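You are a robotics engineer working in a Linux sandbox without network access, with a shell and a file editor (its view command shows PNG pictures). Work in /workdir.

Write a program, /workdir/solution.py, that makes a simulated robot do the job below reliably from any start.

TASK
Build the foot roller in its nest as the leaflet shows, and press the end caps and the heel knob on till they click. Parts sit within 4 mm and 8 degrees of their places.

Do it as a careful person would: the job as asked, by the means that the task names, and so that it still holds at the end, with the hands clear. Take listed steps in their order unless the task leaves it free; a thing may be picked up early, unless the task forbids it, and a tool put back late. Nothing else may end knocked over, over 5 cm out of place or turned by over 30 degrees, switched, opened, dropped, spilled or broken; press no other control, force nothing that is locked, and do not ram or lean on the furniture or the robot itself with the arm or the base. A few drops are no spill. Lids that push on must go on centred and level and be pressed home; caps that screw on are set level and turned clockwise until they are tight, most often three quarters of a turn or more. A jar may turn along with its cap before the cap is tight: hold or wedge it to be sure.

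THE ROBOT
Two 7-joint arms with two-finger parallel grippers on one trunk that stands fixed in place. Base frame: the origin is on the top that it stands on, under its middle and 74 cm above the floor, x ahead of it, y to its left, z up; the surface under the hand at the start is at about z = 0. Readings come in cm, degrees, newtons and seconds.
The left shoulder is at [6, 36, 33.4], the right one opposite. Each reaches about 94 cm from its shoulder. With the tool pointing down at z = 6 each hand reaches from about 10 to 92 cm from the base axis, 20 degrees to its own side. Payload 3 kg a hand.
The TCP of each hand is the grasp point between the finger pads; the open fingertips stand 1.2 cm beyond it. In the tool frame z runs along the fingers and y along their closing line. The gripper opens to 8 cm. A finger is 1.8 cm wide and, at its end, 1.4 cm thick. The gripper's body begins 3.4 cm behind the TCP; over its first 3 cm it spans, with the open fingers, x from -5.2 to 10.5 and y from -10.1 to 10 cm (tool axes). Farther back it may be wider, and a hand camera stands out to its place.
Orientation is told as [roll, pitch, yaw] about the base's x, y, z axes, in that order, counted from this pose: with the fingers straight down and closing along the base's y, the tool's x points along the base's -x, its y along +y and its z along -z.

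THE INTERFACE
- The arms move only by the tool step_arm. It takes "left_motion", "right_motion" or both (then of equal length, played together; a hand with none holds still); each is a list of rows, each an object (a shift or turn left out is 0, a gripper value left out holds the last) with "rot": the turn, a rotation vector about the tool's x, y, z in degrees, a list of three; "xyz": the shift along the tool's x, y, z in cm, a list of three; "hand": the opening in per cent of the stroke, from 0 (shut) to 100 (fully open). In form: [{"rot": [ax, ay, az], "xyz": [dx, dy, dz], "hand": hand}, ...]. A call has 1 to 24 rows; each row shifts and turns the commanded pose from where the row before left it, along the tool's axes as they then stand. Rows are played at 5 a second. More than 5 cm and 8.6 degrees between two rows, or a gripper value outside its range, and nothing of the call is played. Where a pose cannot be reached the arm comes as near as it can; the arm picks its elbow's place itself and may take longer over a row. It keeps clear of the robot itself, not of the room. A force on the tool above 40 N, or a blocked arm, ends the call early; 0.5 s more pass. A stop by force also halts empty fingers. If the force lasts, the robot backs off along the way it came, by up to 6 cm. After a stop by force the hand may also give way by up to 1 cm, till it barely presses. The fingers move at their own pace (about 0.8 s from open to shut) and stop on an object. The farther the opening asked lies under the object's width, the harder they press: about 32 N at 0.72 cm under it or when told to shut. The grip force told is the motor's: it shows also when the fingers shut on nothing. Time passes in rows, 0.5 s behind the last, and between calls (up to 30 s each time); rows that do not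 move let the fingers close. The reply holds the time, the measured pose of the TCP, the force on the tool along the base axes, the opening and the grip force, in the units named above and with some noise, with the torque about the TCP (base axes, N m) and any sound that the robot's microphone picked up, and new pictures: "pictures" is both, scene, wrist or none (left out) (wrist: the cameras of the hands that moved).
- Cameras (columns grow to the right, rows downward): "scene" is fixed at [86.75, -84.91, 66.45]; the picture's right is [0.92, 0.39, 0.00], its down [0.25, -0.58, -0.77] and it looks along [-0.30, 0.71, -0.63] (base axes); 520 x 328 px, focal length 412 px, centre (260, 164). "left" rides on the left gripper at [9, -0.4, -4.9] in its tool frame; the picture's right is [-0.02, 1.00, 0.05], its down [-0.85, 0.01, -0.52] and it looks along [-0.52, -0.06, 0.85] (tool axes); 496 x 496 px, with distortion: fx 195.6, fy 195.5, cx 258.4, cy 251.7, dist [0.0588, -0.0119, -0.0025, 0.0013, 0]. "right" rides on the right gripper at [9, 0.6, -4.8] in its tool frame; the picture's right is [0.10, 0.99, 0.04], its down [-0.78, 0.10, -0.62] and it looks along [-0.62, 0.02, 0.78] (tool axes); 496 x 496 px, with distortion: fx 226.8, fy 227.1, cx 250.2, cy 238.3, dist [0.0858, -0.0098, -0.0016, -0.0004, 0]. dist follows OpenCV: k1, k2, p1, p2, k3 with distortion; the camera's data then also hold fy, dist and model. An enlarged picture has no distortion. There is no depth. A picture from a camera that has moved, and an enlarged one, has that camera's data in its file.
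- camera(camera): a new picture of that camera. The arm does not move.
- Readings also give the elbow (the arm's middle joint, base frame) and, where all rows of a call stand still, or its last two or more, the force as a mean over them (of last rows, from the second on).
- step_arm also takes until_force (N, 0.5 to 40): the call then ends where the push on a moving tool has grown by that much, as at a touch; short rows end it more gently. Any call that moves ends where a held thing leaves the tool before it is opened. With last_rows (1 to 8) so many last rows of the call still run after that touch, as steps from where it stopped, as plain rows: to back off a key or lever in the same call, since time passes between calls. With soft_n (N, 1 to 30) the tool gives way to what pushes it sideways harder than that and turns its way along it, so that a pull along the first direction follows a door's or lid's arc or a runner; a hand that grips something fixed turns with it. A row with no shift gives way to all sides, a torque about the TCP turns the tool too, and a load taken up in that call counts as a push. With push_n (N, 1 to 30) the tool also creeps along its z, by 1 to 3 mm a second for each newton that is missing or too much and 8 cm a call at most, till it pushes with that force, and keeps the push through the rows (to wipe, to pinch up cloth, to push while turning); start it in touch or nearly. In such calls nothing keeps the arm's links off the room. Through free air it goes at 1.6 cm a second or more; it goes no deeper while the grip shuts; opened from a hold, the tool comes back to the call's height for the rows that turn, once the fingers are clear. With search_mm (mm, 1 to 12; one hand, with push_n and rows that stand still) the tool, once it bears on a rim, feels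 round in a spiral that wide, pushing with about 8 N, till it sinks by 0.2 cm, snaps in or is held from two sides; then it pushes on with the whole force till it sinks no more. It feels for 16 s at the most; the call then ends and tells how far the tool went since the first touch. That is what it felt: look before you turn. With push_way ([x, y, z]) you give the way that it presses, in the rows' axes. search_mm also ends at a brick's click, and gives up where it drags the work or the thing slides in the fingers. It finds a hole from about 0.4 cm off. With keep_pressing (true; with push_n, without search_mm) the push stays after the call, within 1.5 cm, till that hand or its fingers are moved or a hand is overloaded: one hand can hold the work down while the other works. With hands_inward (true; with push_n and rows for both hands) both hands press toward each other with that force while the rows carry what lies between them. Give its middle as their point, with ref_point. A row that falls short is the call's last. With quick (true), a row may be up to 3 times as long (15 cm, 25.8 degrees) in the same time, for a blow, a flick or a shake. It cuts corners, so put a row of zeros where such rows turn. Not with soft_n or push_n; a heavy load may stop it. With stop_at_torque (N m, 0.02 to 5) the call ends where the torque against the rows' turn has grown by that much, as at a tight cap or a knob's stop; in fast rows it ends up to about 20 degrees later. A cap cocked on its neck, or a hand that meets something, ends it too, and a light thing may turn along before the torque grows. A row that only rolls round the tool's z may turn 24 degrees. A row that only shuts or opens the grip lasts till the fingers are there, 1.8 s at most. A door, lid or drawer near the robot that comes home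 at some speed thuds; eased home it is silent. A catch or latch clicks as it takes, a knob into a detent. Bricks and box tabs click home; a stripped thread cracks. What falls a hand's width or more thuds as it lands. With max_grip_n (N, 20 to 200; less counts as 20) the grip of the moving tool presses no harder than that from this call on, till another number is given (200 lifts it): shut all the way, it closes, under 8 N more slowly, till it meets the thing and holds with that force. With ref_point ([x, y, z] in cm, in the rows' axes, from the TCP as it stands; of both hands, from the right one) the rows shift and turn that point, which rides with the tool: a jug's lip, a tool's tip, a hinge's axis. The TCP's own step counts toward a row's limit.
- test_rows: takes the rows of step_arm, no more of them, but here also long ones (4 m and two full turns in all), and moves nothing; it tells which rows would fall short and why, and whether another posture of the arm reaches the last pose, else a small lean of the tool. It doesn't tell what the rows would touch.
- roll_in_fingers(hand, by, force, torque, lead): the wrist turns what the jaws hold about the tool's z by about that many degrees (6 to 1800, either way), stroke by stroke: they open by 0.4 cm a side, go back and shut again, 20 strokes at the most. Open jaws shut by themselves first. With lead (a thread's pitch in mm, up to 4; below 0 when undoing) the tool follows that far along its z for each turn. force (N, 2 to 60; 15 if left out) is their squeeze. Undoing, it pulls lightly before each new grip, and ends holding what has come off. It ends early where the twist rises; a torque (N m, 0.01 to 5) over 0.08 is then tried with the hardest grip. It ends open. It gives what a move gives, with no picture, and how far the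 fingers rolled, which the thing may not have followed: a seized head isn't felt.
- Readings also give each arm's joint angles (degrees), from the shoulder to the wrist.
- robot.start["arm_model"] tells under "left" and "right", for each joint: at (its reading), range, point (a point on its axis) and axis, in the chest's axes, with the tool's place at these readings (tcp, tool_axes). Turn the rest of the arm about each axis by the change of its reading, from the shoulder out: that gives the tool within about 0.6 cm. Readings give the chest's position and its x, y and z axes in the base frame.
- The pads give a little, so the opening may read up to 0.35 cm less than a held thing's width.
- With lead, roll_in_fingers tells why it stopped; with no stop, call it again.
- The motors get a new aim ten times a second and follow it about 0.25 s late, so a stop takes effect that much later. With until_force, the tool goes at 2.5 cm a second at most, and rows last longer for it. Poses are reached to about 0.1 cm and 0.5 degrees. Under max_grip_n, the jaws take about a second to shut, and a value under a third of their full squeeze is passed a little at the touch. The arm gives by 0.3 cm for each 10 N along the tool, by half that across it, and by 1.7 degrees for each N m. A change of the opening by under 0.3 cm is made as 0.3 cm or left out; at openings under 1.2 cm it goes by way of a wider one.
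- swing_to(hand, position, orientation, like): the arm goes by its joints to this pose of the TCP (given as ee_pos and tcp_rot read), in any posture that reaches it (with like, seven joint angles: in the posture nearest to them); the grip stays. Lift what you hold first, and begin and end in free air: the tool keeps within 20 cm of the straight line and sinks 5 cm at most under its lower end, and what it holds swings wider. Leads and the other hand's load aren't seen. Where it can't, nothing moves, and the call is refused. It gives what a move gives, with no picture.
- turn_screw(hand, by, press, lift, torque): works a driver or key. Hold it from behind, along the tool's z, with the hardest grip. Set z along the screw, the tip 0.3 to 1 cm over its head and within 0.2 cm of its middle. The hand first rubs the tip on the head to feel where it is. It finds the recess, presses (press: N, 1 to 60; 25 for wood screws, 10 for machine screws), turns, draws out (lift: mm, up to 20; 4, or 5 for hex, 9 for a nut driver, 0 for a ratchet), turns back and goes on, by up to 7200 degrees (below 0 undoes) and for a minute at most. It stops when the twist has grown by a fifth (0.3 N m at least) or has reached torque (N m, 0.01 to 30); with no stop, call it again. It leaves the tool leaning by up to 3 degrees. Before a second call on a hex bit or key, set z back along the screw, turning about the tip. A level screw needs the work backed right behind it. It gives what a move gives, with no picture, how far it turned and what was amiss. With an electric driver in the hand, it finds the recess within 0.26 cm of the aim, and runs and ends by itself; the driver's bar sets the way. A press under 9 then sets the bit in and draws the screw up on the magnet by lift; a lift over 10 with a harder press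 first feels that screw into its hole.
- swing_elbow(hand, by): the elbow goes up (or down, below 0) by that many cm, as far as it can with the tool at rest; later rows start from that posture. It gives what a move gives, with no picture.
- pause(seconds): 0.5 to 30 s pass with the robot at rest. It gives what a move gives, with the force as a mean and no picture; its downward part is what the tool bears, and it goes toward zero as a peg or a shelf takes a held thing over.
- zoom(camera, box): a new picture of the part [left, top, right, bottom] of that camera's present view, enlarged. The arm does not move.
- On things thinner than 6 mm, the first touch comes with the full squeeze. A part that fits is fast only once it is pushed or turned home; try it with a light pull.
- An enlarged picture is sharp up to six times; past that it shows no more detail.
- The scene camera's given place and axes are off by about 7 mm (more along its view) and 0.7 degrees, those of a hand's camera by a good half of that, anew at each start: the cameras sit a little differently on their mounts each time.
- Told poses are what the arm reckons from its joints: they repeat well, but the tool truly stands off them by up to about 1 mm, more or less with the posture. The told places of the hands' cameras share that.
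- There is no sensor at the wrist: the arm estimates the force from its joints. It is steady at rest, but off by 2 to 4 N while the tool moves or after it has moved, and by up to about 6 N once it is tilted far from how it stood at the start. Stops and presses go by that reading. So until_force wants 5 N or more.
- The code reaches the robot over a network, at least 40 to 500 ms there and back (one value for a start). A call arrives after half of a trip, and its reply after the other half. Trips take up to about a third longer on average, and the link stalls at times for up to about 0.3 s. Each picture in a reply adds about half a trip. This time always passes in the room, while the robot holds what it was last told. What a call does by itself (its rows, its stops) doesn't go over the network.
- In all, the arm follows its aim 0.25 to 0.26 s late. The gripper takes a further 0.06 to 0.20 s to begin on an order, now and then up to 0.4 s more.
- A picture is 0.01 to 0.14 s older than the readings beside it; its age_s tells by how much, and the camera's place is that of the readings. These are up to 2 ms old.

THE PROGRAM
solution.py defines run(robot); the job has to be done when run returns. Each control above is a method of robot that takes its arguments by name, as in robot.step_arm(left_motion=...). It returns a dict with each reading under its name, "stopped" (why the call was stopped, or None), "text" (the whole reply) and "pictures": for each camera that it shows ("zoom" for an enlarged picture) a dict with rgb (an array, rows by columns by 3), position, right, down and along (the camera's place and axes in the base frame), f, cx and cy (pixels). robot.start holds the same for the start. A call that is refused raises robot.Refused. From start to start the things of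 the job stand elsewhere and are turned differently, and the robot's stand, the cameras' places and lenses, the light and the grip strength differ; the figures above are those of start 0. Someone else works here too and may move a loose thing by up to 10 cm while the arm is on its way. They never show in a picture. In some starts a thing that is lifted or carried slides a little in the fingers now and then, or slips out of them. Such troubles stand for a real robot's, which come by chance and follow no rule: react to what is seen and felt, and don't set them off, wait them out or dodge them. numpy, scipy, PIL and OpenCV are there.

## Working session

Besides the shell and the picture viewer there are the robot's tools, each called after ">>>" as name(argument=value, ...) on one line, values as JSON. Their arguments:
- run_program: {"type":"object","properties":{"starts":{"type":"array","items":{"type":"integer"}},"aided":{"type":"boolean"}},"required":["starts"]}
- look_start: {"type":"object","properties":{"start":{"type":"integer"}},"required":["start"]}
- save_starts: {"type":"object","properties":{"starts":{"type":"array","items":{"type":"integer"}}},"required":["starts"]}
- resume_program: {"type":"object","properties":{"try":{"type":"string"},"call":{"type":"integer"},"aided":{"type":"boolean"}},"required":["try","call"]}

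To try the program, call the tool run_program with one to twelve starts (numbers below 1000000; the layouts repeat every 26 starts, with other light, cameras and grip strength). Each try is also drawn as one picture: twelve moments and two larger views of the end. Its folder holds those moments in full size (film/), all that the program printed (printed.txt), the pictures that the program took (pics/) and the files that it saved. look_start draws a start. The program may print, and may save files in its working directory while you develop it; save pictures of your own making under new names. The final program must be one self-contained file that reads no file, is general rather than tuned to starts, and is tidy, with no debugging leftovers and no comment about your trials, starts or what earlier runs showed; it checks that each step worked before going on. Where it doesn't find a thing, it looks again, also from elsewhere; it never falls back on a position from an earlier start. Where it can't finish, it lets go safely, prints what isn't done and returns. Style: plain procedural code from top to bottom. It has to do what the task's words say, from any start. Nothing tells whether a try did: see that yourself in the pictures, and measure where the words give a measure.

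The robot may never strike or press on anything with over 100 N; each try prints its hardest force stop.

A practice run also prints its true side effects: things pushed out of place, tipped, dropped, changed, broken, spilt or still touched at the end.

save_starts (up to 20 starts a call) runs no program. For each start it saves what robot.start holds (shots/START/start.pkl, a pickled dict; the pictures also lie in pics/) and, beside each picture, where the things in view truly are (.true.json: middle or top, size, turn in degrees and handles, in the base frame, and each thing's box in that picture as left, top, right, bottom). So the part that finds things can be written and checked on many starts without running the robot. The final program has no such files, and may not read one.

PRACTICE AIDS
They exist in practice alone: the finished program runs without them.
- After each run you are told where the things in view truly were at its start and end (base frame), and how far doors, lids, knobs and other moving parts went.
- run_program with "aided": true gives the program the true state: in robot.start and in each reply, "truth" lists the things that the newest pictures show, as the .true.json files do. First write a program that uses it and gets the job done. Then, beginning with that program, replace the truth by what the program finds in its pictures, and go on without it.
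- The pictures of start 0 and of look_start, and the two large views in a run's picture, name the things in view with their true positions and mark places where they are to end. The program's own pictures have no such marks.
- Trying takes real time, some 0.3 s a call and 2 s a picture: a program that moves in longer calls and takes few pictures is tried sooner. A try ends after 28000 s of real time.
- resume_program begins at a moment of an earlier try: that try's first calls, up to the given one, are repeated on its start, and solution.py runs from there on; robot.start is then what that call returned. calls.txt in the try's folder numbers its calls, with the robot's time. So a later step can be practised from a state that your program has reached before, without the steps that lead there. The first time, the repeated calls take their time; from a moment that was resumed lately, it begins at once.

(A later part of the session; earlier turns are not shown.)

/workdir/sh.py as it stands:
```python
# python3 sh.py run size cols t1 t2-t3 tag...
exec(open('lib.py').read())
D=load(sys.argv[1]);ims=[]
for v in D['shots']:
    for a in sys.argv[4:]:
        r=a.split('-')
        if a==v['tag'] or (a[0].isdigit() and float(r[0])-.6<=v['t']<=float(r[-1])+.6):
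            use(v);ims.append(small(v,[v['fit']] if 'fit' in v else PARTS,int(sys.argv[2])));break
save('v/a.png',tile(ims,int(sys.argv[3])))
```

```bash
cd /workdir && cat src/6_job.py; cat src/e10.py; cat src/dbg.py; cat build.sh odd.sh lg.sh
```

```text
# ---------------------------------------------------------------- the steps of the job

def refit_frame(view, seek=False):
    """Measures the frame anew, as it can creep; tells whether the picture was good for that."""
    before = dict(WORK)
    share = fit_frame([view], [3, 3, 0.05, 3, 0] if seek else [0.3, 0.3, 0.05, 0.5, 0], (0.4, 0.25, 0.12), seek)
    log("   refit", share, (WORK["origin"] - before["origin"]) @ WORK["axes"], heading_of(before["axes"][:, 0])); keep(view, "refit", before=before) #D
    if share < 0.85:
        WORK.update(before)
    return share >= 0.85


def review(robot, parts):
    """Looks at the frame from above, from both sides if need be; returns the parts that don't show."""
    for hand in sorted(HANDS, key=lambda hand: norm(pose(hand)[0] - WORK["origin"])):
        headings = [SIDE[hand] * heading for heading in (-90, -60, -120, 90, 60, 120, 0, 180)]
        view = look_at(robot, hand, to_base([-2.5, 0, 2]), headings, [22, 28], frame_ball())
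        if view:
            if not refit_frame(view):
                refit_frame(view, seek=True)
            parts = [part for part in parts if not shows(view, part)]
            log("  review", hand, [show(p) for p in parts]) #D
            if not parts:
                break
    return parts


def slot_y(slot):
    return WALL_IN - (slot + 0.5) * ROLLER_LENGTH


def row_of(x):
    """The rollers that the leaflet shows in a row, from the side where the axle goes in."""
    return [{"kind": kind, "centre": to_base((x, slot_y(slot), ROLLER_Z)), "axis": WORK["axes"][:, 1], "slot": slot}
            for slot, kind in enumerate(PATTERN[ROWS.index(x)])]


def close_up(robot, hand, x):
    """Pushes a row's first three rollers together with the shut fingers, to make room for the fourth."""
    axes = tool_axes(np.copysign(90, heading_of(pose(hand)[1][:, 0])))
    touch = to_base((x, slot_y(2.5), ROLLER_Z)) + WORK["axes"] @ [0, -0.9, 0.9]
    ahead = WORK["axes"][:, 1]
    set_jaws(robot, hand, 0)
    glide(robot, hand, touch - 0.8 * ahead + 3 * Z, axes)
    if glide(robot, hand, touch - 0.8 * ahead, step=0.4, until_force=8):
        glide(robot, hand, touch + 0.3 * ahead, step=0.1, until_force=7)
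        log("  closed up", (pose(hand)[0] - touch) @ WORK["axes"], force(hand) @ WORK["axes"]) #D
        glide(robot, hand, touch - 0.7 * ahead)
    rise(robot, hand)


def place_roller(robot, kind, x, slot):
    """Lowers a roller into its row, a little short of its place, and slides it up to its neighbour."""
    last = any(part.get("fitted") == (x, slot + 1) for part in PARTS) or slot == 3
    entry = slot_y(slot) - (0.2 if last else 0.5)
    goal = {"hands": ("right", "left"), "axis": Y, "headings": (90, -90), "lean": 15,
            "way": [(x, entry, 7.0), (x, entry, ROLLER_Z + 0.3)]}
    hand = fetch(robot, kind, goal)
    if not hand:
        return False
    refit_frame(snap(robot, hand, frame_ball()))
    low, on_wall = ROLLER_Z + 0.12, WALL_TOP + 1.7
    for _ in range(7):
        move_load(robot, hand, (x, entry, 6.7), Y)
        move_load(robot, hand, (x, entry, low), Y, 0.2, until_force=8)
        if holds(hand) and low + 0.35 < load_at(hand)[2] < on_wall - 0.2:
            move_load(robot, hand, (x, entry, low), Y, 0.2, until_force=16)
        if not holds(hand):
            return False
        height = load_at(hand)[2]
        log("  lowered", entry, load_at(hand), force(hand)) #D
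        if height < low + 0.35:
            if not last:
                move_load(robot, hand, (x, slot_y(slot) + 0.35, low + 0.05), Y, 0.1, until_force=7)
            done = let_go(robot, hand, fitted=(x, slot))
            if done and slot == 2 and not last:
                close_up(robot, hand, x)
            return done
        entry += 0.1 if slot == 3 and abs(height - on_wall) < 0.17 else -0.1 if last else -0.35
        move_load(robot, hand, load_at(hand) * [1, 1, 0] + 6.7 * Z, Y)
    set_down(robot, hand)
    return False


def fill_row(robot, x):
    """Lays in a row's rollers, and again those that a look from above then doesn't show."""
    survey(robot, COLOURS, STORES["brown"])
    missing = row_of(x)
    for _ in range(3):
        for roller in missing:
            PARTS[:] = [part for part in PARTS if part.get("fitted") != (x, roller["slot"])]
            if not any(place_roller(robot, roller["kind"], x, roller["slot"]) for _ in range(3)):
                break
        missing = review(robot, row_of(x))
        if not missing:
            return True
    return False


def sight_axle(robot, hand, point):
    """Holds an axle's tip before the frame's wall, where it shows plainly, to see how the axle points."""
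    level = HELD[hand]["axis"]
    for droop in (0, 5, -5):
        HELD[hand]["axis"] = turn(Y, droop) @ level
        move_load(robot, hand, point, -Y)
        if not holds(hand):
            return
        place, axes = pose(hand)
        axle = carried(HELD[hand], place, axes)
        tip = axle["centre"] + WORK["scale"] * (AXLE_TIP - 0.7) * axle["axis"]
        shifts = np.array(list(product(np.arange(-0.6, 0.6, 0.03), [0], np.arange(-1.3, 1.3, 0.03))))
        view = snap(robot, hand, np.array([[*tip, 2.5]]))
        seen, strength = disc_at(view, tip + shifts @ WORK["axes"].T, 0.36)
        true_of(robot, axle); keep(view, "tip", fit=dict(axle, axis=unit(seen - axle["centre"]))); log("   tip", droop, (seen - tip) @ WORK["axes"], strength, "err", err_of(dict(axle, axis=unit(seen - axle["centre"])), WORK["axes"])) #D
        if strength > 0.15:
            level = unit(seen - axle["centre"]) @ axes
            break
    HELD[hand]["axis"] = level


def place_axle(robot, x):
    """Threads an axle through the near wall, the row of rollers and the far wall."""
    home = np.array([x, WALL_OUT + 1.03, HOLE_Z])
    start = np.array([x, WALL_OUT + AXLE_TIP + 0.8, HOLE_Z])
    goal = {"hands": ("left", "right"), "axis": -Y, "headings": (90,), "lean": 25,
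            "way": [start + [0, 1, 2.5], *np.linspace(start, home + 0.3 * Y, 10)]}
    survey(robot, ("axle", "knob", "cap"), STORES["axle"])
    hand = fetch(robot, "axle", goal)
    if not hand:
        return False
    for count, nudge in enumerate(np.array(NUDGES)):
        if count % 3 == 0:
            sight_axle(robot, hand, start + [1.4, 0.6, -0.2])
        move_load(robot, hand, start + nudge, -Y, until_force=12)
        entered = move_load(robot, hand, start + nudge - 3 * Y, -Y, 0.2, until_force=8)
        if entered and move_load(robot, hand, home + nudge / 2 + 3.5 * Y, -Y, 0.5, until_force=12):
            move_load(robot, hand, home - 0.2 * Y, -Y, 0.25, until_force=12)
        if not holds(hand):
            return False
        log("  pushed", nudge, load_at(hand), force(hand) @ WORK["axes"]) #D
        if norm(load_at(hand) - home) < 0.45:
            return let_go(robot, hand, fitted=True)
        move_load(robot, hand, start + nudge + 0.6 * Y, -Y, 0.8, until_force=25)
        if not holds(hand) or entered and count > 1:
            break
    set_down(robot, hand)
    return False


def press(robot, ways, clicks):
    """Presses with each hand along its way, harder and harder, till one more click is heard; then eases off."""
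    rest = {hand: force(hand) for hand in ways}
    first = {hand: pose(hand)[0] for hand in ways}
    for wanted in [4] * 3 + list(range(6, 33, 2)) + [32] * 3:
        if NOW["clicks"] > clicks or sum((pose(hand)[0] - first[hand]) @ way for hand, way in ways.items()) > 1.5:
            break
        lacking = {hand: wanted + (force(hand) - rest[hand]) @ way for hand, way in ways.items()}
        if not play(robot, {hand: [(ORDERED[hand][0] + np.clip(lacking[hand] / 35, -0.1, 0.2) * way, ORDERED[hand][1])]
                            for hand, way in ways.items()}):
            break
        log("   press", wanted, *[np.r_[-(force(h) - rest[h]) @ w, (pose(h)[0] - first[h]) @ w] for h, w in ways.items()]) #D
    play(robot, {hand: line_to(hand, pose(hand)[0] - 0.05 * way, ORDERED[hand][1], 5) for hand, way in ways.items()})


def back_axle(robot, hand, x):
    """Sets the side of the shut fingers behind an axle's head."""
    beside = body_balls(OTHER[hand], joints(OTHER[hand]))
    touch = to_base((x, WALL_OUT + 2.05, HOLE_Z)) + WORK["axes"] @ [0, 0.95, 0.1]
    away = WORK["axes"][:, 1]
    way = [touch + 2 * away + HOVER * Z, touch + 1.5 * away, touch + 0.5 * away]
    for roll, lean, heading in product((0, 15, -15, 30, -30), (0, 8, 16), (90, 70, 110)):
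        axes = tool_axes(heading, lean, roll)
        q = reach(hand, [(place, axes) for place in way], 0, beside=beside)
        if q is not None:
            set_jaws(robot, hand, 0)
            log("  back", roll, lean, heading, q.round()) #D
            if travel(robot, hand, q, alone=False) and glide(robot, hand, way[1], axes, until_force=10):
                glide(robot, hand, touch, axes, 0.2, until_force=7)
                return True
    log("  no backing pose") #D
    return False


def seat(robot, hand, goal, backing=None):
    """Slips the load on at the end of the goal's way and presses it home; tells whether it clicked.

    On a rim it feels for the hole. After a miss it backs off and looks at the load again.
    """
    home, axis, clicks = goal["way"][-1], goal["axis"], NOW["clicks"]
    way = WORK["axes"] @ axis
    for _ in range(3):
        move_load(robot, hand, home - 1.7 * axis, axis)
        move_load(robot, hand, home - 0.3 * axis, axis, 0.12, until_force=8)
        if holds(hand) and (home - load_at(hand)) @ axis > 0.65:
            log("  on rim", load_at(hand) - home) #D
            play(robot, {hand: [ORDERED[hand]] * 3}, push_n=10, push_way=(way @ pose(hand)[1]).tolist(), search_mm=4)
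            ORDERED[hand] = pose(hand)
        if not holds(hand):
            return False
        log("  slipped on", load_at(hand) - home, force(hand) @ WORK["axes"]) #D
        if norm(home - load_at(hand)) < 0.75:
            press(robot, {hand: way, backing: -way} if backing else {hand: way}, clicks)
        if NOW["clicks"] > clicks:
            return True
        glide(robot, hand, pose(hand)[0] - 1.5 * way, step=0.3, until_force=15)
        if move_load(robot, hand, goal["way"][0], axis, until_force=15):
            inspect(robot, hand)
    return False


def place_cap(robot, x):
    """Slips a cap on an axle's tip and presses it home against the other hand.

    The way starts over the bare board, against which the cap shows well in the fingers.
    """
    home = np.array([x, -WALL_OUT - 1.2, HOLE_Z - 0.07])
    home = home + OFFSET[[0, 2, 1]] #D
    goal = {"hands": ("right",), "axis": Y, "headings": (-90,), "lean": 20,
            "way": [home + [0, -13, 1.5], home - 2.5 * Y, home]}
    survey(robot, ("knob", "cap"), STORES["cap"])
    hand = fetch(robot, "cap", goal)
    if not hand:
        return False
    other = OTHER[hand]
    if move_load(robot, hand, goal["way"][1], Y) and back_axle(robot, other, x):
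        clicked = seat(robot, hand, goal, other)
        glide(robot, other, pose(other)[0] + WORK["axes"][:, 1])
        rise(robot, other)
        if clicked:
            return let_go(robot, hand, fitted=True)
    set_down(robot, hand)
    return False


def place_knob(robot):
    """Sets the knob's peg in the socket and presses it home."""
    home = SOCKET + 2.45 * Z
    home = home + OFFSET #D
    goal = {"hands": ("left", "right"), "axis": -Z, "headings": (90, -90, 60, -60, 120, -120, 30, -30, 0), "lean": 46,
            "way": [home + 4 * Z, home]}
    survey(robot, ("knob",), STORES["knob"])
    hand = fetch(robot, "knob", goal)
    if not hand:
        return False
    if seat(robot, hand, goal):
        return let_go(robot, hand, fitted=True)
    set_down(robot, hand)
    return False


def build(robot):
    """Takes the leaflet's steps in their order; returns what is left undone, if anything."""
    if not measure_frame(robot):
        return "everything, as the frame was not found"
    survey(robot, ("axle", "knob", "cap"), STORES["axle"])
    survey(robot, ("knob", "cap"), STORES["cap"])
    for p in PARTS: log("   ", show(p)) #D
    for number, x in enumerate(ROWS, 1):
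        if not fill_row(robot, x):
            return f"the rollers of row {number}, and all steps after them"
        if not any(place_axle(robot, x) for _ in range(3)):
            return f"the axle of row {number}, and all steps after it"
    for number, x in enumerate(ROWS, 1):
        review(robot, [])
        if not any(place_cap(robot, x) for _ in range(3)):
            return f"the end cap of row {number}, and all steps after it"
    review(robot, [])
    if not any(place_knob(robot) for _ in range(3)):
        return "the heel knob"
    if review(robot, [roller for x in ROWS for roller in row_of(x)] + [part for part in PARTS if part["kind"] == "knob" and part.get("fitted")]):
        return "the last look does not show every roller and the knob in its place"
    return None


def withdraw(robot):
    """Lays down whatever the hands still hold and takes them clear of the work."""
    for hand in sorted(HANDS, key=lambda hand: norm(pose(hand)[0] - WORK["origin"])):
        ORDERED[hand] = pose(hand)
        set_down(robot, hand)
        if not park(robot, hand):
            rise(robot, hand, 10)


def run(robot):
    note(robot.start)
    load_arms(robot.start)
    load_eyes(robot.start)
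    try:
        undone = guarded(robot, build) #D
        #F undone = build(robot)
    except robot.Refused as refusal:
        undone = f"the rest of the job, as the robot refused a call ({refusal})"
    withdraw(robot)
    final(robot) #D
    print("Not done: " + undone if undone else "The foot roller is built.")




_play=play; _take=take; N={}; CUR={}
def take(robot,hand,part,*a):
    k='roller' if part['kind'] in COLOURS else part['kind']
    N[k]=N.get(k,0)+1
    plans=[{('roller',2):(2,.5),('roller',5):(2,.95),('axle',1):(1,1),('axle',3):(2,.6),('cap',1):(1,1),('cap',3):(2,.9),('knob',1):(1,1)},
           {('roller',1):(2,.9),('roller',7):(2,.85),('roller',12):(2,1),('axle',2):(2,.3),('cap',2):(2,.7),('knob',1):(2,.9)}]
    CUR.update(drop=plans[int(heading_of(X)<-20)].get((k,N[k])),calls=0)
    return _take(robot,hand,part,*a)
def play(robot,ways,**o):
    for hand,way in ways.items():
        if hand in HELD and CUR.get('drop'):
            CUR['calls']+=1
            if CUR['calls']==CUR['drop'][0]:
                _play(robot,{hand:way[:max(1,int(len(way)*CUR.pop('drop')[1]))]},**o)
                log('DROP',HELD[hand]['kind'],load_at(hand))
                set_jaws(robot,hand,opening(hand)+.6);set_jaws(robot,hand,0)
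                return False
    return _play(robot,ways,**o)


import pickle, builtins, time, traceback
SHOTS=[]; TRUE=[None]; np.set_printoptions(precision=2,suppress=True,linewidth=250)
def log(*a):
    with open('log.txt','a') as f: builtins.print('%6.1f'%NOW.get('t',0),*[np.round(x,2) if isinstance(x,(np.ndarray,float)) else x for x in a],file=f)
def keep(view,tag,**kw):
    v={k:x for k,x in view.items() if k!='tints'}
    SHOTS.append(dict(v,tag=tag,t=NOW['t'],rgb=cv2.imencode('.png',view['rgb'])[1],WORK=dict(WORK),PARTS=[dict(p) for p in PARTS],HELD=dict(HELD),board=EYE.get(view['camera'],{}).get('board'),**kw)); return view
def dump(robot):
    pickle.dump(dict(shots=SHOTS,truth=robot.start.get('truth'),WORK=WORK,EYE=EYE,ARM=ARM,PARTS=PARTS),open('shots.pkl','wb'))
def show(p): return '%s %s h%.0f d%.0f s%.2f'%(p['kind'],to_work(p['centre']).round(2),heading_of(p['axis']),90-angle(p['axis'],-Z),p.get('score',0))
def mid(p): return p['centre']+(p['axis']*7.88*WORK['scale'] if p['kind']=='axle' else 0)
def true_of(robot,p):
    T=[t for t in LAST.get('truth') or [] if norm(mid(p)-t['centre'])<2.5 and {'axle':'roller axle'}.get(p['kind'],p['kind']) in t['name']]
    TRUE[0]=min(T,key=lambda t:norm(mid(p)-t['centre'])) if T else None
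    return TRUE[0]
def err_of(p,axes):
    t=TRUE[0]
    return None if t is None else np.r_[(mid(p)-t['centre'])@axes,(np.degrees(np.arctan2(p['axis'][1],p['axis'][0]))-t['yaw'])%180-90,t.get('tilt',0)]
LAST={}
def guarded(robot,f):
    zoom=robot.zoom
    def z(**k):
        r=zoom(**k); LAST['truth']=r.get('truth'); return r
    robot.zoom=z
    try: return f(robot)
    except Exception: log(traceback.format_exc()); return 'EXCEPTION '+traceback.format_exc()[-300:]
def final(robot):
    try:
        for hand,h in (('right',[-60,-90,-30]),('left',[60,90,30])):
            if hand in HELD: continue
            v=look_at(robot,hand,to_base([-2.5,0,2]),h,[22],frame_ball())
            if v: keep(v,'final')
        for t in sorted(LAST.get('truth') or [],key=lambda t:(-round(to_work(np.array(t['centre']))[0]/3),-to_work(np.array(t['centre']))[1])): log('END',t['name'],to_work(np.array(t['centre'])),(t['yaw']+heading_of(X)+90)%180-90,t.get('tilt'))
        park(robot,'left')
    except Exception: log(traceback.format_exc())
    log('cpu',time.process_time()); dump(robot)
OFFSET=np.zeros(3)
#!/bin/bash
# ./build.sh dev | final
cd /workdir
if [ "$1" = final ]; then cat src/[0-9]_*.py | grep -v '#D$' | sed 's/#F //' > solution.py
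else cat src/[0-9]_*.py src/dbg.py $2 > solution.py; fi
python3 -m py_compile solution.py && wc -l solution.py
#!/bin/bash
# odd.sh run : the unusual lines of a run's log
for r in "$@"; do echo "== $r snaps $(grep -c 'snap' runs/$r/log.txt) grips $(grep -c '  grip' runs/$r/log.txt) closes $(grep -c '  close ' runs/$r/log.txt) lowered $(grep -c 'lowered' runs/$r/log.txt) pushed $(grep -c pushed runs/$r/log.txt) surveys $(grep -c survey runs/$r/log.txt) F $(grep -m1 '  grip' runs/$r/log.txt | awk '{print $5}')"
python3 - runs/$r/log.txt <<'PY'
import sys,re
for l in open(sys.argv[1]):
    l=re.sub(r'\[ ','[',re.sub(r' +',' ',l.strip()));w=l.split()
    if len(w)<2: continue
    nums=lambda k:[float(x) for x in re.findall(r'\[([^\]]*)\]',l)[k].replace(',',' ').split()]
    k=w[1]
    if k in('press','grip','END','survey','let','closed','back','fetch','axle','cap','knob','glide','slipped','cpu'): continue
    if k=='!!' and ('touch' in l or 'snap' in l or 'it sank' in l): continue
    if k=='refit' and float(w[2])>.85 and max(map(abs,nums(0)))<.25: continue
    if k=='lowered' and nums(0)[2]<3.2: continue
    if k=='review' and '[]' in l: continue
    if k=='posture' and float(w[-1])>1: continue
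    if k=='close' and float(re.search(r' s([\d.]+)',l)[1])>.55: continue
    if k=='inspect' and float(w[3])>.4 and max(map(abs,nums(0)))<.3 and max(map(abs,nums(1)))<6 and ('None' in l or max(map(abs,nums(2)[:3]))<.3): continue
    if k=='tip' and w[2]=='0' and max(map(abs,nums(0)))<.35 and float(l.split('] ')[1].split()[0])>.15: continue
    if k=='pushed' and nums(1)[1]<8.5: continue
    if k=='frame' and float(w[2])>.9: continue
    if k=='on' and abs(nums(0)[2])>.8: continue
    print(l[:170])
PY
done
#!/bin/bash
# lg.sh run t0 t1 : log lines in a time range
awk -v a=$2 -v b=$3 '($1+0>=a && $1+0<=b) || $1+0==0' runs/$1/log.txt | grep -v ' END ' | sed -E 's/ +/ /g; s/\[ /[/g; s/ \]/]/g; s/stopped in row //; s/ hand\)//' | cut -c1-${4:-170}
```

```bash
cd /workdir && ./odd.sh 028_start34 | cut -c1-150; grep -n "DROP" runs/028_start34/log.txt; tail -n 60 runs/028_start34/log.txt | grep -v END | cut -c1-170 | sed -E 's/ +/ /g'
```

```text
== 028_start34 snaps 0 grips 18 closes 18 lowered 12 pushed 2 surveys 14 F 26.2
232.1 DROP teal [6.35 -16.69 8.09]
235.1 LOST right teal [6.36 -16.67 8.46]
361.6 DROP brown [6.27 -15.55 9.97]
364.6 LOST right brown [6.23 -15.49 10.44]
448.0 DROP axle [-9.28 12.86 6.3 ]
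450.5 LOST left axle [-9.27 12.57 6.62]
762.3 DROP axle [-10.94 15.29 9.2 ]
764.8 LOST left axle [-10.87 15.11 9.62]
23: 232.1 DROP teal [  6.35 -16.69   8.09]
47: 361.6 DROP brown [  6.27 -15.55   9.97]
63: 448.0 DROP axle [-9.28 12.86  6.3 ]
114: 762.3 DROP axle [-10.94  15.29   9.2 ]
 844.3 survey right ('brown', 'teal') (-4, -25) [('brown', 2), ('teal', 2)]
 844.3 fetch brown [-14.11 -31.51 1.72] h93 d2 s0.82 ('right', [-21, 19, 0, 139, 0, 22, -118], [0.0, 0.0, -1.0], 4.76) None 0.01
 857.9 close right brown [-14.11 -31.52 1.73] h90 d0 s0.91 err [-0.06 -0.01 -0. 0.1 90. ]
 865.0 grip 3.34 3.36 25.6 [ 1. -0.5 0. ] [-0.02 0.05 -0.05]
 876.4 inspect brown 0.68 [-0.02 0.02 -0.17] [ 0.1 -0. 1.2] guess err [ 0.1 -0.02 0.08 -13.3 92. ] 3.34
 876.4 refit 0.97 [-0.08 -0.05 0.03] -0.3
 882.7 lowered 4.01 [-5.96 4.02 2.87] [-1. -0.1 0.3]
 885.2 glide off right [ 0.05 -0.25 -0.05] [-1.7 -5.39 -1.5 ]
 887.7 let go brown [-5.95 4.6 2.86] h-90 d-0 s0.68
 889.5 fetch teal [-14.22 -25.57 1.68] h90 d-0 s0.93 ('right', [-15, 17, 0, 143, 0, 20, -109], [0.0, 0.0, -1.0], 4.68) None 0.01
 900.6 close right teal [-14.19 -25.54 1.69] h90 d0 s0.78 err [-0.07 0.06 -0.02 -0.31 90. ]
 907.5 grip 3.34 3.28 26.0 [ 3.4 1.1 -0.1] [-0.01 -0.02 0.03]
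 919.1 inspect teal 0.84 [-0.21 0.02 -0.05] [0.1 0. 3.5] guess err [ 0.05 -0.05 0.05 -1.9 90. ] 3.34
 919.1 refit 0.98 [-0. 0.11 0.02] 0.23
 925.2 lowered 1.12 [-5.99 1.13 2.92] [-0.3 0. -0.4]
 927.9 !! stopped in row 9 (right hand): touch 
 929.6 let go teal [-5.96 1.5 2.94] h-90 d-0 s0.84
 931.5 fetch teal [ -7.35 -31.55 1.65] h91 d1 s0.89 ('right', [-18, 26, 0, 127, 0, 28, -113], [0.0, 0.0, -1.0], 4.68) None 0.01
 942.5 close right teal [ -7.3 -31.57 1.68] h90 d0 s0.82 err [ 0.02 0.04 0. -0.41 90. ]
 950.1 grip 3.34 3.28 26.5 [ 0.7 2.7 -0.7] [ 0.02 -0.04 0.02]
 961.9 inspect teal 0.84 [-0.26 0.01 -0. ] [ 0.2 -0. 3.8] guess err [ 0.08 -0.07 0.05 -0.2 90. ] 3.34
 961.9 refit 0.97 [ 0. -0.02 -0.04] -0.03
 968.1 lowered -1.78 [-6.02 -1.89 2.85] [ 1.5 0.2 -0.1]
 970.9 !! stopped in row 9 (right hand): touch 
 972.2 let go teal [-6.07 -1.38 2.95] h-90 d-0 s0.84
 982.2 !! stopped in row 12 (right hand): touch 
 982.2 closed up [ 0.04 0.01 -0.13] [ 0.58 -0.34 -1. ]
 985.0 fetch brown [ 6.31 -31.47 1.7 ] h85 d1 s0.80 ('right', [-14, 42, 0, 96, 0, 41, -103], [0.0, 0.0, -1.0], 4.76) None 0.01
 996.0 close right brown [ 6.35 -31.48 1.73] h86 d0 s0.90 err [-0.01 0.04 0.01 0.72 90. ]
1003.3 grip 3.32 3.36 26.0 [0.8 1.4 1.1] [-0. 0.05 -0. ]
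1014.7 inspect brown 0.85 [-0.05 0.01 -0.08] [ 0.1 -0. 2.5] guess err [ 0.06 0. 0.05 8.7 90. ] 3.32
1014.7 refit 0.97 [0.01 0.02 0.02] 0.04
1021.0 lowered -4.37 [-5.93 -4.39 2.91] [-0.6 -1.1 1.4]
1022.1 let go brown [-5.93 -4.39 2.91] h-90 d0 s0.85
1027.8 refit 1.0 [-0.01 -0.07 -0.02] -0.02
1027.8 review right []
1049.0 survey left ('axle', 'knob', 'cap') (-8, 21) [('axle', 1), ('knob', 1), ('cap', 3)]
1049.0 fetch axle [-11.25 14.5 1.25] h102 d-0 s0.85 None None 0.87
1055.6 survey left ('axle', 'knob', 'cap') (-8, 21) [('axle', 1), ('knob', 1), ('cap', 3)]
1055.6 fetch axle [-11.24 14.49 1.26] h102 d-0 s0.86 None None 0.87
1062.5 survey left ('axle', 'knob', 'cap') (-8, 21) [('axle', 1), ('knob', 1), ('cap', 3)]
1062.5 fetch axle [-11.24 14.49 1.25] h102 d0 s0.85 None None 0.87
1097.1 posture right [-73. -28. 0. 150. 0. 58. -45.] [-56. -30. -16. 150. -10. 59. -37.] [0.18 0.12 0.21] 12.04
1116.2 cpu 72.23
```

```bash
cd /workdir && grep -n "DROP" runs/028_start29/log.txt; wc -l runs/028_start29/log.txt; awk '/DROP/{n++} n>=3' runs/028_start29/log.txt | head -n 70 | cut -c1-170 | sed -E 's/ +/ /g'
```

```text
18: 173.5 DROP brown [ 6.15 -9.37  9.74]
83: 545.3 DROP brown [ -4.48 -11.98   9.55]
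186:1607.7 DROP axle [-12.84  13.19   9.26]
210:1757.3 DROP teal [ -9.93 -14.32   9.79]
479 runs/028_start29/log.txt
1607.7 DROP axle [-12.84 13.19 9.26]
1610.6 LOST left axle [-12.85 12.98 9.59]
1621.6 survey left ('axle',) (np.float64(-12.845412116230582), np.float64(12.98411173550291)) [('axle', 2)]
1621.6 fetch axle [-15.73 13.42 1.25] h88 d1 s0.68 ('left', [56, 21, 1, 133, 1, 35, -175], [0.01, 0.16, -0.99], 2.35) None 0.2
1634.5 close left axle [-15.75 13.08 1.24] h87 d-0 s0.73 err [-0.05 -0.2 0.58 2.5 93. ]
1641.4 grip 2.01 2.1 44.1 [ 0.8 -0.3 0.2] [0. 0.06 0.01]
1653.9 posture left [ 18. 11. 10. 165. -20. -5. -2.] [ 26. 11. 18. 162. 45. -4. -51.] [-0.14 0.01 0.04] 5.28
1653.9 inspect axle 0.8 [-0.13 0.01 0.27] [ 0.3 -0. 1.7] guess err [ 0.27 -0.07 -0.61 2.3 93. ] 2.01
1655.7 tip 0 [ 0.12 0. -0.73] 0.79 err [-0. 0.27 0.08 2.76 92. ]
1669.8 !! stopped in row 15 (left hand): touch 
1669.8 pushed [0. 0. 0.] [-0.06 8.39 2.99] [-1.88 4.69 -0.5 ]
1670.9 let go axle [-0.06 8.39 2.99] h-90 d-0 s0.80
1688.7 survey right ('brown', 'teal') (-4, -25) [('brown', 2), ('teal', 2)]
1688.7 fetch brown [ -7.14 -31.53 1.72] h90 d2 s0.84 ('right', [3, 35, 0, 109, 0, 36, -128], [0.0, 0.0, -1.0], 4.8) None 0.01
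1701.7 close right brown [ -7.16 -31.59 1.73] h89 d-0 s0.93 err [-0.03 -0.03 0.03 -0.57 90. ]
1708.8 grip 3.33 3.4 43.6 [0.2 0.1 1.1] [ 0. -0.05 -0. ]
1720.2 inspect brown 0.9 [-0.09 0.01 -0.06] [0.2 0. 3. ] guess err [ 0.03 0.02 0.03 3.7 90. ] 3.33
1720.2 refit 0.95 [-0.02 -0.11 -0. ] -0.1
1726.5 lowered 4.01 [-6.06 3.96 2.92] [1.9 0.4 2. ]
1729.2 !! stopped in row 9 (right hand): touch 
1730.4 let go brown [-6.01 4.52 3. ] h-90 d0 s0.90
1732.3 fetch teal [-14.14 -31.43 1.71] h91 d0 s0.92 ('right', [-1, 28, 0, 122, 0, 30, -134], [0.0, 0.0, -1.0], 4.72) None 0.01
1743.3 close right teal [-14.17 -31.46 1.67] h88 d0 s0.79 err [-0.07 0.01 -0.03 -1.47 90. ]
1750.5 grip 3.36 3.32 44.1 [0.9 0.6 2.2] [-0. 0.1 -0.07]
1757.3 DROP teal [ -9.93 -14.32 9.79]
1759.7 LOST right teal [ -9.86 -14.36 10.16]
1766.2 survey right ('teal',) (np.float64(-9.859135401906888), np.float64(-14.360752730889986)) [('teal', 2)]
1766.2 fetch teal [-14.16 -13.97 1.7 ] h-4 d2 s0.89 ('right', [14, 17, 0, 142, 0, 21, -23], [0.0, 0.0, -1.0], 4.72) None 0.01
1772.4 close right teal [-14.01 -14. 1.69] h-6 d0 s0.78 err [-0.01 0.01 -0.01 -1.01 90. ]
1779.4 grip 3.36 3.32 43.8 [ 1.1 -0.3 2.2] [ 0.04 -0.02 0.06]
1786.0 inspect teal 0.83 [-0.03 0.03 -0.03] [0.2 0. 3.3] guess err [-0.1 -0.08 0.05 1.9 90. ] 3.36
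1786.0 refit 0.98 [-0. 0.07 -0.01] 0.32
1792.2 lowered 1.12 [-5.88 1.18 2.87] [ 1.9 -0.8 1.8]
1794.5 !! stopped in row 8 (right hand): touch 
1795.6 let go teal [-5.92 1.45 2.95] h-90 d-0 s0.83
1797.3 fetch teal [ 6.57 -31.54 1.73] h89 d-0 s0.86 ('right', [9, 52, 0, 76, 0, 51, -120], [0.0, 0.0, -1.0], 4.72) None 0.01
1809.0 close right teal [ 6.57 -31.45 1.69] h90 d0 s0.81 err [-0. 0.03 -0.02 0.23 90. ]
1816.5 grip 3.33 3.32 43.6 [0.9 0.4 2.5] [-0.01 -0.03 -0.02]
1828.2 inspect teal 0.78 [-0.05 0.01 -0.07] [0.1 0. 3.5] guess err [-0.13 -0.03 0.03 3.8 90. ] 3.33
1828.2 refit 0.99 [-0. 0. -0.01] -0.0
1834.5 lowered -1.78 [-5.96 -1.8 2.96] [ 0.9 -0.2 1.5]
1836.9 !! stopped in row 9 (right hand): touch 
1838.5 let go teal [-5.96 -1.43 2.96] h-91 d-0 s0.78
1848.4 !! stopped in row 12 (right hand): touch 
1848.4 closed up [ 0.05 -0.06 -0.07] [ 0.38 -2.31 0.8 ]
1851.2 fetch brown [ -7.64 -13.66 1.51] h128 d89 s0.67 ('right', [11, 43, 1, 94, 15, 84, 16], [-0.43, 0.55, -0.72], 4.8) [ 2. 15. 2.29] 53.27
1886.4 close right brown [ -7.63 -13.57 1.75] h120 d-0 s0.32 err [ 0. 0.07 0.33 13.08 180. ]
1886.4 fetch brown [ -7.63 -13.57 1.75] h120 d-0 s0.32 ('right', [18, 23, 0, 131, 0, 26, -143], [0.0, 0.0, -1.0], 4.8) None 0.01
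1897.0 close right brown [ -7.72 -13.7 1.47] h149 d90 s0.94 err [ -0.08 -0.06 0.05 42. 180. ]
1897.0 fetch brown [ -7.72 -13.7 1.47] h149 d90 s0.94 ('right', [4, 28, 3, 124, 61, 51, 37], [0.36, 0.6, -0.72], 4.8) [ 2. 15. 2.29] 43.99
1941.2 close right brown [ -7.75 -13.63 1.74] h95 d-0 s0.34 err [ -0.12 0. 0.32 -12.54 180. ]
1941.2 fetch brown [ -7.75 -13.63 1.74] h95 d-0 s0.34 ('right', [18, 23, 0, 131, 0, 26, -117], [0.0, 0.0, -1.0], 4.8) None 0.01
1953.6 close right brown [ -7.72 -13.71 1.48] h140 d90 s0.92 err [ -0.08 -0.07 0.05 32.5 180. ]
1953.6 fetch brown [ -7.72 -13.71 1.48] h140 d90 s0.92 ('right', [13, 45, 1, 91, 9, 87, 10], [-0.53, 0.45, -0.72], 4.8) [ 2. 15. 2.29] 46.34
1992.5 close right brown [ -7.72 -13.75 1.73] h-1 d-0 s0.34 err [ -0.08 -0.12 0.3 72.16 180. ]
1992.5 fetch brown [ -7.72 -13.75 1.73] h-1 d-0 s0.34 ('right', [18, 23, 0, 131, 0, 26, -22], [0.0, 0.0, -1.0], 4.8) None 0.01
1997.4 close right brown [ -7.79 -13.64 1.47] h43 d90 s0.91 err [ -0.15 -0. 0.04 -64.53 180. ]
1997.4 fetch brown [ -7.79 -13.64 1.47] h43 d90 s0.91 ('right', [7, 25, 3, 130, 78, 42, 37], [0.51, 0.47, -0.72], 4.8) [ 2. 15. 2.29] 50.37
2036.4 close right brown [ -7.75 -13.67 1.76] h89 d-1 s0.34 err [ -0.11 -0.04 0.33 -18.39 180. ]
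2036.4 fetch brown [ -7.75 -13.67 1.76] h89 d-1 s0.34 ('right', [18, 23, 0, 131, 0, 26, -112], [0.0, 0.0, -1.0], 4.8) None 0.01
2049.3 close right brown [ -7.72 -13.69 1.47] h134 d90 s0.91 err [ -0.09 -0.05 0.05 27.31 180. ]
2049.3 fetch brown [ -7.72 -13.69 1.47] h134 d90 s0.91 ('right', [12, 44, 1, 92, 12, 86, 13], [-0.49, 0.5, -0.72], 4.8) [ 2. 15. 2.29] 53.74
2088.3 close right brown [ -7.76 -13.76 1.73] h-1 d-0 s0.33 err [ -0.13 -0.12 0.31 71.55 180. ]
2088.3 fetch brown [ -7.76 -13.76 1.73] h-1 d-0 s0.33 ('right', [18, 23, 0, 131, 0, 26, -22], [0.0, 0.0, -1.0], 4.8) None 0.01
2093.3 close right brown [ -7.79 -13.65 1.47] h24 d90 s0.90 err [ -0.15 -0.01 0.04 -83.04 180. ]
2093.3 fetch brown [ -7.79 -13.65 1.47] h24 d90 s0.90 ('right', [4, 30, 3, 120, 52, 56, 36], [0.25, 0.65, -0.72], 4.8) [ 2. 15. 2.29] 44.27
2131.4 close right brown [ -7.7 -13.62 1.75] h120 d-1 s0.32 err [ -0.07 0.02 0.32 13.14 180. ]
2131.4 fetch brown [ -7.7 -13.62 1.75] h120 d-1 s0.32 ('right', [18, 23, 0, 131, 0, 26, -143], [0.0, 0.0, -1.0], 4.8) None 0.01
2145.2 close right brown [ -7.69 -13.7 1.47] h149 d90 s0.93 err [ -0.06 -0.06 0.04 41.45 180. ]
2145.2 fetch brown [ -7.69 -13.7 1.47] h149 d90 s0.93 ('right', [4, 28, 3, 124, 62, 50, 37], [0.36, 0.59, -0.72], 4.8) [ 2. 15. 2.29] 44.79
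```

```bash
cd /workdir && ./lg.sh 028_start29 540 800 150 | head -30; rm -f v/a.png; python3 sh.py 028_start29 380 4 1886.4 1897.0 1941.2 1992.5
```

```text
 545.3 DROP brown [-4.48 -11.98 9.55]
 547.7 LOST right brown [-4.44 -11.96 9.92]
 556.1 survey right ('brown',) (np.float64(-4.436083207204814), np.float64(-11.959999416782486)) [('brown', 3)]
 567.2 survey right ('brown',) (np.float64(-4.436083207204814), np.float64(-11.959999416782486)) [('brown', 3)]
 578.2 survey right ('brown',) (-4, -18) [('brown', 3)]
 589.1 survey right ('brown',) (-4, -18) [('brown', 3)]
 612.5 survey left ('brown',) (-4, 0) [('brown', 4)]
 612.5 fetch brown [-7.66 -13.3 1.73] h78 d0 s0.69 ('right', [18, 23, 0, 131, 0, 26, -101], [0.0, 0.0, -1.0], 4.8) None 0.01
 632.5 close right brown [-7.72 -13.67 1.47] h115 d90 s0.86 err [-0.09 -0.06 0.06 7.6 180.]
 632.5 fetch brown [-7.72 -13.67 1.47] h115 d90 s0.86 ('right', [8, 41, 2, 99, 22, 79, 22], [-0.29, 0.63, -0.72], 4.8) [2. 15. 2.29] 36.67
 671.6 close right brown [-7.66 -13.53 1.74] h121 d-1 s0.30 err [-0.03 0.07 0.33 14.15 180.]
 674.6 survey right ('brown',) (np.float64(-7.718527485836463), np.float64(-13.665953776941564)) [('brown', 3)]
 685.6 survey right ('brown',) (np.float64(-7.718527485836463), np.float64(-13.665953776941564)) [('brown', 3)]
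 696.8 survey right ('brown',) (-4, -18) [('brown', 3)]
 707.8 survey right ('brown',) (-4, -18) [('brown', 4)]
 707.8 fetch brown [-7.63 -13.73 1.74] h155 d1 s0.40 ('right', [18, 23, 0, 131, 0, 26, -178], [0.0, 0.0, -1.0], 4.8) None 0.01
 714.4 close right brown [-7.62 -13.67 1.47] h148 d90 s0.89 err [0.01 -0.06 0.05 40.85 180.]
 714.4 fetch brown [-7.62 -13.67 1.47] h148 d90 s0.89 ('right', [5, 28, 3, 124, 62, 50, 37], [0.37, 0.59, -0.72], 4.8) [2. 15. 2.29] 37.07
 759.8 close right brown [-7.75 -13.6 1.75] h92 d-0 s0.36 err [-0.12 0. 0.33 -14.98 180.]
 759.8 fetch brown [-7.75 -13.6 1.75] h92 d-0 s0.36 ('right', [18, 23, 0, 131, 0, 26, -115], [0.0, 0.0, -1.0], 4.8) None 0.01
 771.8 close right brown [-7.71 -13.71 1.47] h125 d90 s0.91 err [-0.08 -0.11 0.05 17.92 180.]
 771.8 fetch brown [-7.71 -13.71 1.47] h125 d90 s0.91 ('right', [10, 43, 1, 95, 17, 83, 17], [-0.4, 0.57, -0.72], 4.8) [2. 15. 2.29] 40.39
```

View /workdir/v/a.png

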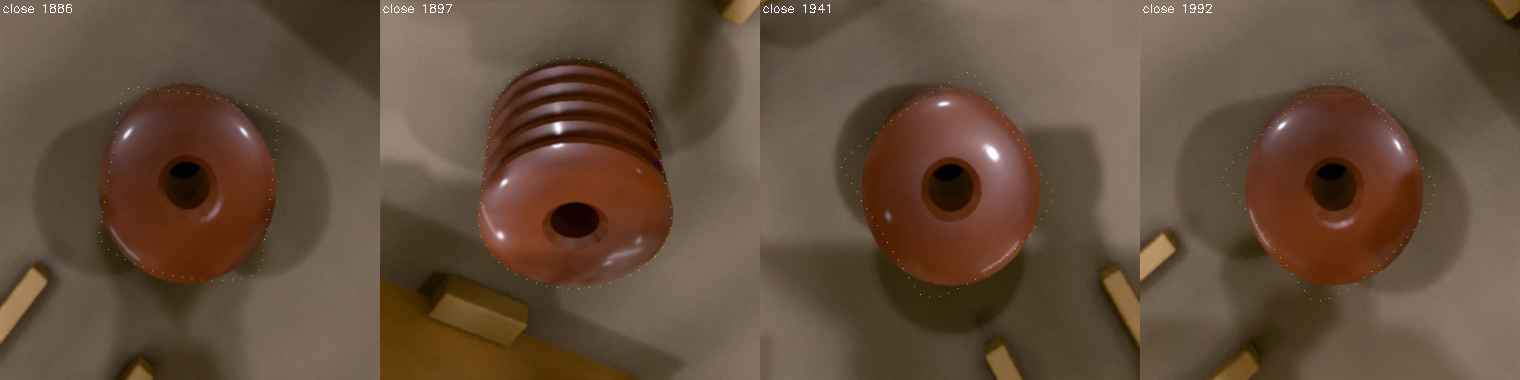

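```bash
cd /workdir && cat src/e7.py src/e8.py src/e9.py; cat lib.py; cat ed.py; cat sh.py; ls runs | tail -20; ls dev
```

```text
def run(robot):
    note(robot.start); load_arms(robot.start); load_eyes(robot.start)
    views=[keep(as_view(p,c),'start') for c,p in robot.start['pictures'].items()]
    find_board(views); find_leaflet(views)
    log('board',WORK['origin'],-heading_of(X),'leaflet',to_work(WORK['leaflet'][0]),heading_of(WORK['leaflet'][1][:,0]))
    def go(hand,q,tag):
        if q is None: log(hand,tag,'no lookout'); return False
        t=time.process_time(); ok=travel(robot,hand,q)
        log(hand,tag,ok,q.round(),'dq',float(abs(joints(hand)-q).max()),'err',pose(hand)[0]-forward(hand,q)[0],'cpu',time.process_time()-t,NOW['stopped'])
        return ok
    leans=[(-25,0),(0,25),(15,0),(0,-25),(0,0),(-20,30),(-20,-30),(25,25),(25,-25)]
    for hand in HANDS:
        for i,heading in enumerate(np.arange(6)*60+30):
            if go(hand,lookout(hand,to_base([-2.5,0,2]),[heading],leans[i%4:]+leans[:i%4],[21]),'frame'):
                keep(snap(robot,hand,to_base([-2.5,0,2]),14),'frame')
        if hand=='left':
            for tag,p,d in (('axles',[-10,20,1],24),('caps',[-4,38,1],27),('caps2',[0,35,1],17)):
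                for hs in ([90,60,120,30],[-90,-60,-120,-30]):
                    if go(hand,lookout(hand,to_base(p),hs,([(0,0)] if tag=='caps2' else [])+leans,[d]),tag):
                        keep(snap(robot,hand),tag)
                        if tag=='caps2':
                            for x in (6.3,.4,-5.5): keep(snap(robot,hand,to_base([x,35.3,1]),4),'cap')
        else:
            for hs in ([90,60,120,30],[-90,-60,-120,-30]):
                if go(hand,lookout(hand,to_base([-4,-26,1]),hs,leans,[24]),'rollers'): keep(snap(robot,hand),'rollers')
            T=[t for t in robot.start['truth'] if t['name'].endswith(' roller')]
            for t in T[::3]:
                c=np.array(t['centre'])
                if go(hand,lookout(hand,c,[-90,90],[(0,0)]+leans,[15]),'roller'): keep(snap(robot,hand,c,4),'roller',true=t)
        p,R=pose(hand); keep(snap(robot,hand,p+R[:,0],6.3),'fingers')
        for d in ([0,0,3],[0,0,0],[0,0,0],[.1,0,0],[.1,.1,0],[.1,.1,.1],[0,0,0]):
            glide(robot,hand,p+d,R); log('glide',d,pose(hand)[0]-p-d,Rotation.from_matrix(R.T@pose(hand)[1]).as_rotvec(degrees=True))
    park(robot,'right')
    log(robot.test_rows(right_motion=[{'xyz':[0,0,-140]}]))
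    keep(as_view(robot.camera(camera='scene')['pictures']['scene'],'scene'),'scene')
    dump(robot)
def run(robot):
    note(robot.start); load_arms(robot.start); load_eyes(robot.start)
    def go(robot):
        measure_frame(robot)
        for hand,p,hs in (('left',[-9,13,12],[90,150,-170,-150,-130,-110,-90,-70,-50]),('left',[-9,13,12],[90,0,-30,-50,-70,-90]),('right',[3,35,12],[-90,-30,30,60,90,110]),('left',[-9,43,8],[0,-60,60,120,180]),('right',[-9,43,8],[-90,0,180])):
            for h in hs:
                qs=postures(hand,to_base(p),tool_axes(h,10))
                if not qs: log('none',hand,h); continue
                q=min(qs,key=lambda q:abs(q-joints(hand)).max())
                ok=travel(robot,hand,q); log(hand,p,h,ok,q.round(),joints(hand).round())
        park(robot,'right')
    print(guarded(robot,go)); dump(robot)
def build(robot):
    if not measure_frame(robot):
        return "the frame was not found"
    survey(robot, ("axle",), STORES["axle"])
    survey(robot, ("knob", "cap"), STORES["cap"])
    for p in PARTS: log("   ", show(p)) #D
    if not place_knob(robot):
        return "the knob"
import glob,pickle,time,sys
for f in sorted(glob.glob('/workdir/src/[0-9]_*.py')): exec(compile(open(f).read(),f,'exec'))
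np.set_printoptions(precision=2,suppress=True,linewidth=200)
def save(f,im): cv2.imwrite(f,np.ascontiguousarray(im[...,::-1]))
def tile(ims,cols):
    H=max(i.shape[0] for i in ims);W=max(i.shape[1] for i in ims)
    o=np.zeros((H*((len(ims)+cols-1)//cols),W*cols,3),np.uint8)
    for k,i in enumerate(ims): o[k//cols*H:k//cols*H+i.shape[0],k%cols*W:k%cols*W+i.shape[1]]=i if i.ndim==3 else i[...,None]
    return o
def load(run):
    D=pickle.load(open(f'/workdir/runs/{run}/shots.pkl','rb'))
    for s in D['shots']: s['rgb']=cv2.imdecode(s['rgb'],1)
    for k in ('WORK','EYE','ARM'): globals()[k].clear(); globals()[k].update(D[k])
    PARTS.clear()
    return D
def load14(n):
    D=load(f'014_start{n}');W,E=pickle.loads(pickle.load(open('/workdir/dev/cal14.pkl','rb'))[n]);WORK.update(W);EYE.update(E)
    D['shots']=[corrected(s,EYE[s['camera']]['error']) if s['camera'] in EYE else s for s in D['shots']]
    return D
N14=(78,79,80,81,83,84,85,86,87,88)
def draw(v,parts,size=None,crop=None):
    im=v['rgb'].copy();k=1;o=np.zeros(2)
    if crop is not None:
        c=project(v,crop[0]);h=crop[1]*v['f']/((crop[0]-v['place'])@v['axes'][:,2]);k=size/(2*h);o=c-h
        im=cv2.warpAffine(im,np.array([[k,0,-k*o[0]],[0,k,-k*o[1]]]),(size,size),flags=cv2.INTER_CUBIC)
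    for p in parts:
        for pts,_ in outline(v,p):
            for u in (project(v,pts)-o)*k: cv2.circle(im,tuple(np.round(u).astype(int)),0 if crop is None else 1,(255,255,0),-1)
    return im
def show(p): return '%s %s h%.0f d%.0f s%.2f'%(p['kind'],to_work(p['centre']),heading_of(p['axis']),90-angle(p['axis'],-Z),p.get('score',0))
def terr(p,T):
    c=p['centre']+(p['axis']*7.88*WORK['scale'] if p['kind']=='axle' else 0)
    t=min(T,key=lambda t:norm(c-t['centre']))
    if norm(c-t['centre'])>1.5: return None
    return np.r_[(c-t['centre'])@WORK['axes'],(np.degrees(np.arctan2(p['axis'][1],p['axis'][0]))-t['yaw'])%180-90]
def log(*a): pass
def keep(v,*a,**k): return v
def use(v):
    WORK.update(v['WORK']);PARTS[:]=[dict(p) for p in v['PARTS']];HELD.clear();HELD.update(v['HELD'])
    if v.get('board') is not None: EYE[v['camera']]['board']=v['board']
    return v
def label(im,t): cv2.putText(im,t,(2,12),0,.4,(255,255,255));return im
def small(v,parts,size=248): return label(cv2.resize(draw(v,parts),(size,size),interpolation=cv2.INTER_AREA),'%s %.0f'%(v['tag'],v.get('t',0)))
def mid(p): return p['centre']+(p['axis']*7.88*WORK['scale'] if p['kind']=='axle' else 0)
_l14=load14
def load14(n):
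    D=_l14(n);note_board_colour([v for v in D['shots'] if v['tag'] in('frame','start')]);return D
import glob
def sub(old,new,count=1):
    hits=[f for f in glob.glob('/workdir/src/*.py') if old in open(f).read() and '/e' not in f]
    assert len(hits)==1,(hits,old)
    s=open(hits[0]).read(); assert count==0 or s.count(old)==count,(s.count(old),old)
    open(hits[0],'w').write(s.replace(old,new))
def fn(name,new):
    """replace a whole top-level function"""
    import re
    hits=[f for f in glob.glob('/workdir/src/[0-9d]*.py') if re.search(r'^def %s\('%name,open(f).read(),re.M)]
    assert len(hits)==1,(hits,name)
    s=open(hits[0]).read();i=re.search(r'^def %s\('%name,s,re.M).start();m=re.search(r'\n\n\n(?=\S)|\n*\Z',s[i:]);j=i+m.start()
    open(hits[0],'w').write(s[:i]+new.strip('\n')+s[j:] if new.strip() else s[:i]+s[i+m.end():])
# python3 sh.py run size cols t1 t2-t3 tag...
exec(open('lib.py').read())
D=load(sys.argv[1]);ims=[]
for v in D['shots']:
    for a in sys.argv[4:]:
        r=a.split('-')
        if a==v['tag'] or (a[0].isdigit() and float(r[0])-.6<=v['t']<=float(r[-1])+.6):
            use(v);ims.append(small(v,[v['fit']] if 'fit' in v else PARTS,int(sys.argv[2])));break
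save('v/a.png',tile(ims,int(sys.argv[3])))
022_start0
022_start1
022_start2
022_start3
023_start27
023_start6
024_start0
024_start9
025_start2
025_start27
025_start3
025_start9
026_start10
026_start2
027_start31
027_start32
027_start33
027_start36
028_start29
028_start34
ba.py
base.py
c1.py
cal14.pkl
cal4.pkl
coarse.pkl
e1.py
e2.py
e3.py
e4.py
e5.py
e6.py
f4.py
f4b.py
geo.py
geo4.pkl
kin.py
knob4.pkl
parts78.pkl
parts79.pkl
parts80.pkl
parts81.pkl
parts83.pkl
parts84.pkl
parts85.pkl
parts86.pkl
parts87.pkl
parts88.pkl
st4.py
t_cal.py
t_close.py
t_find.py
t_like.py
t_plan.py
t_slot.py
```

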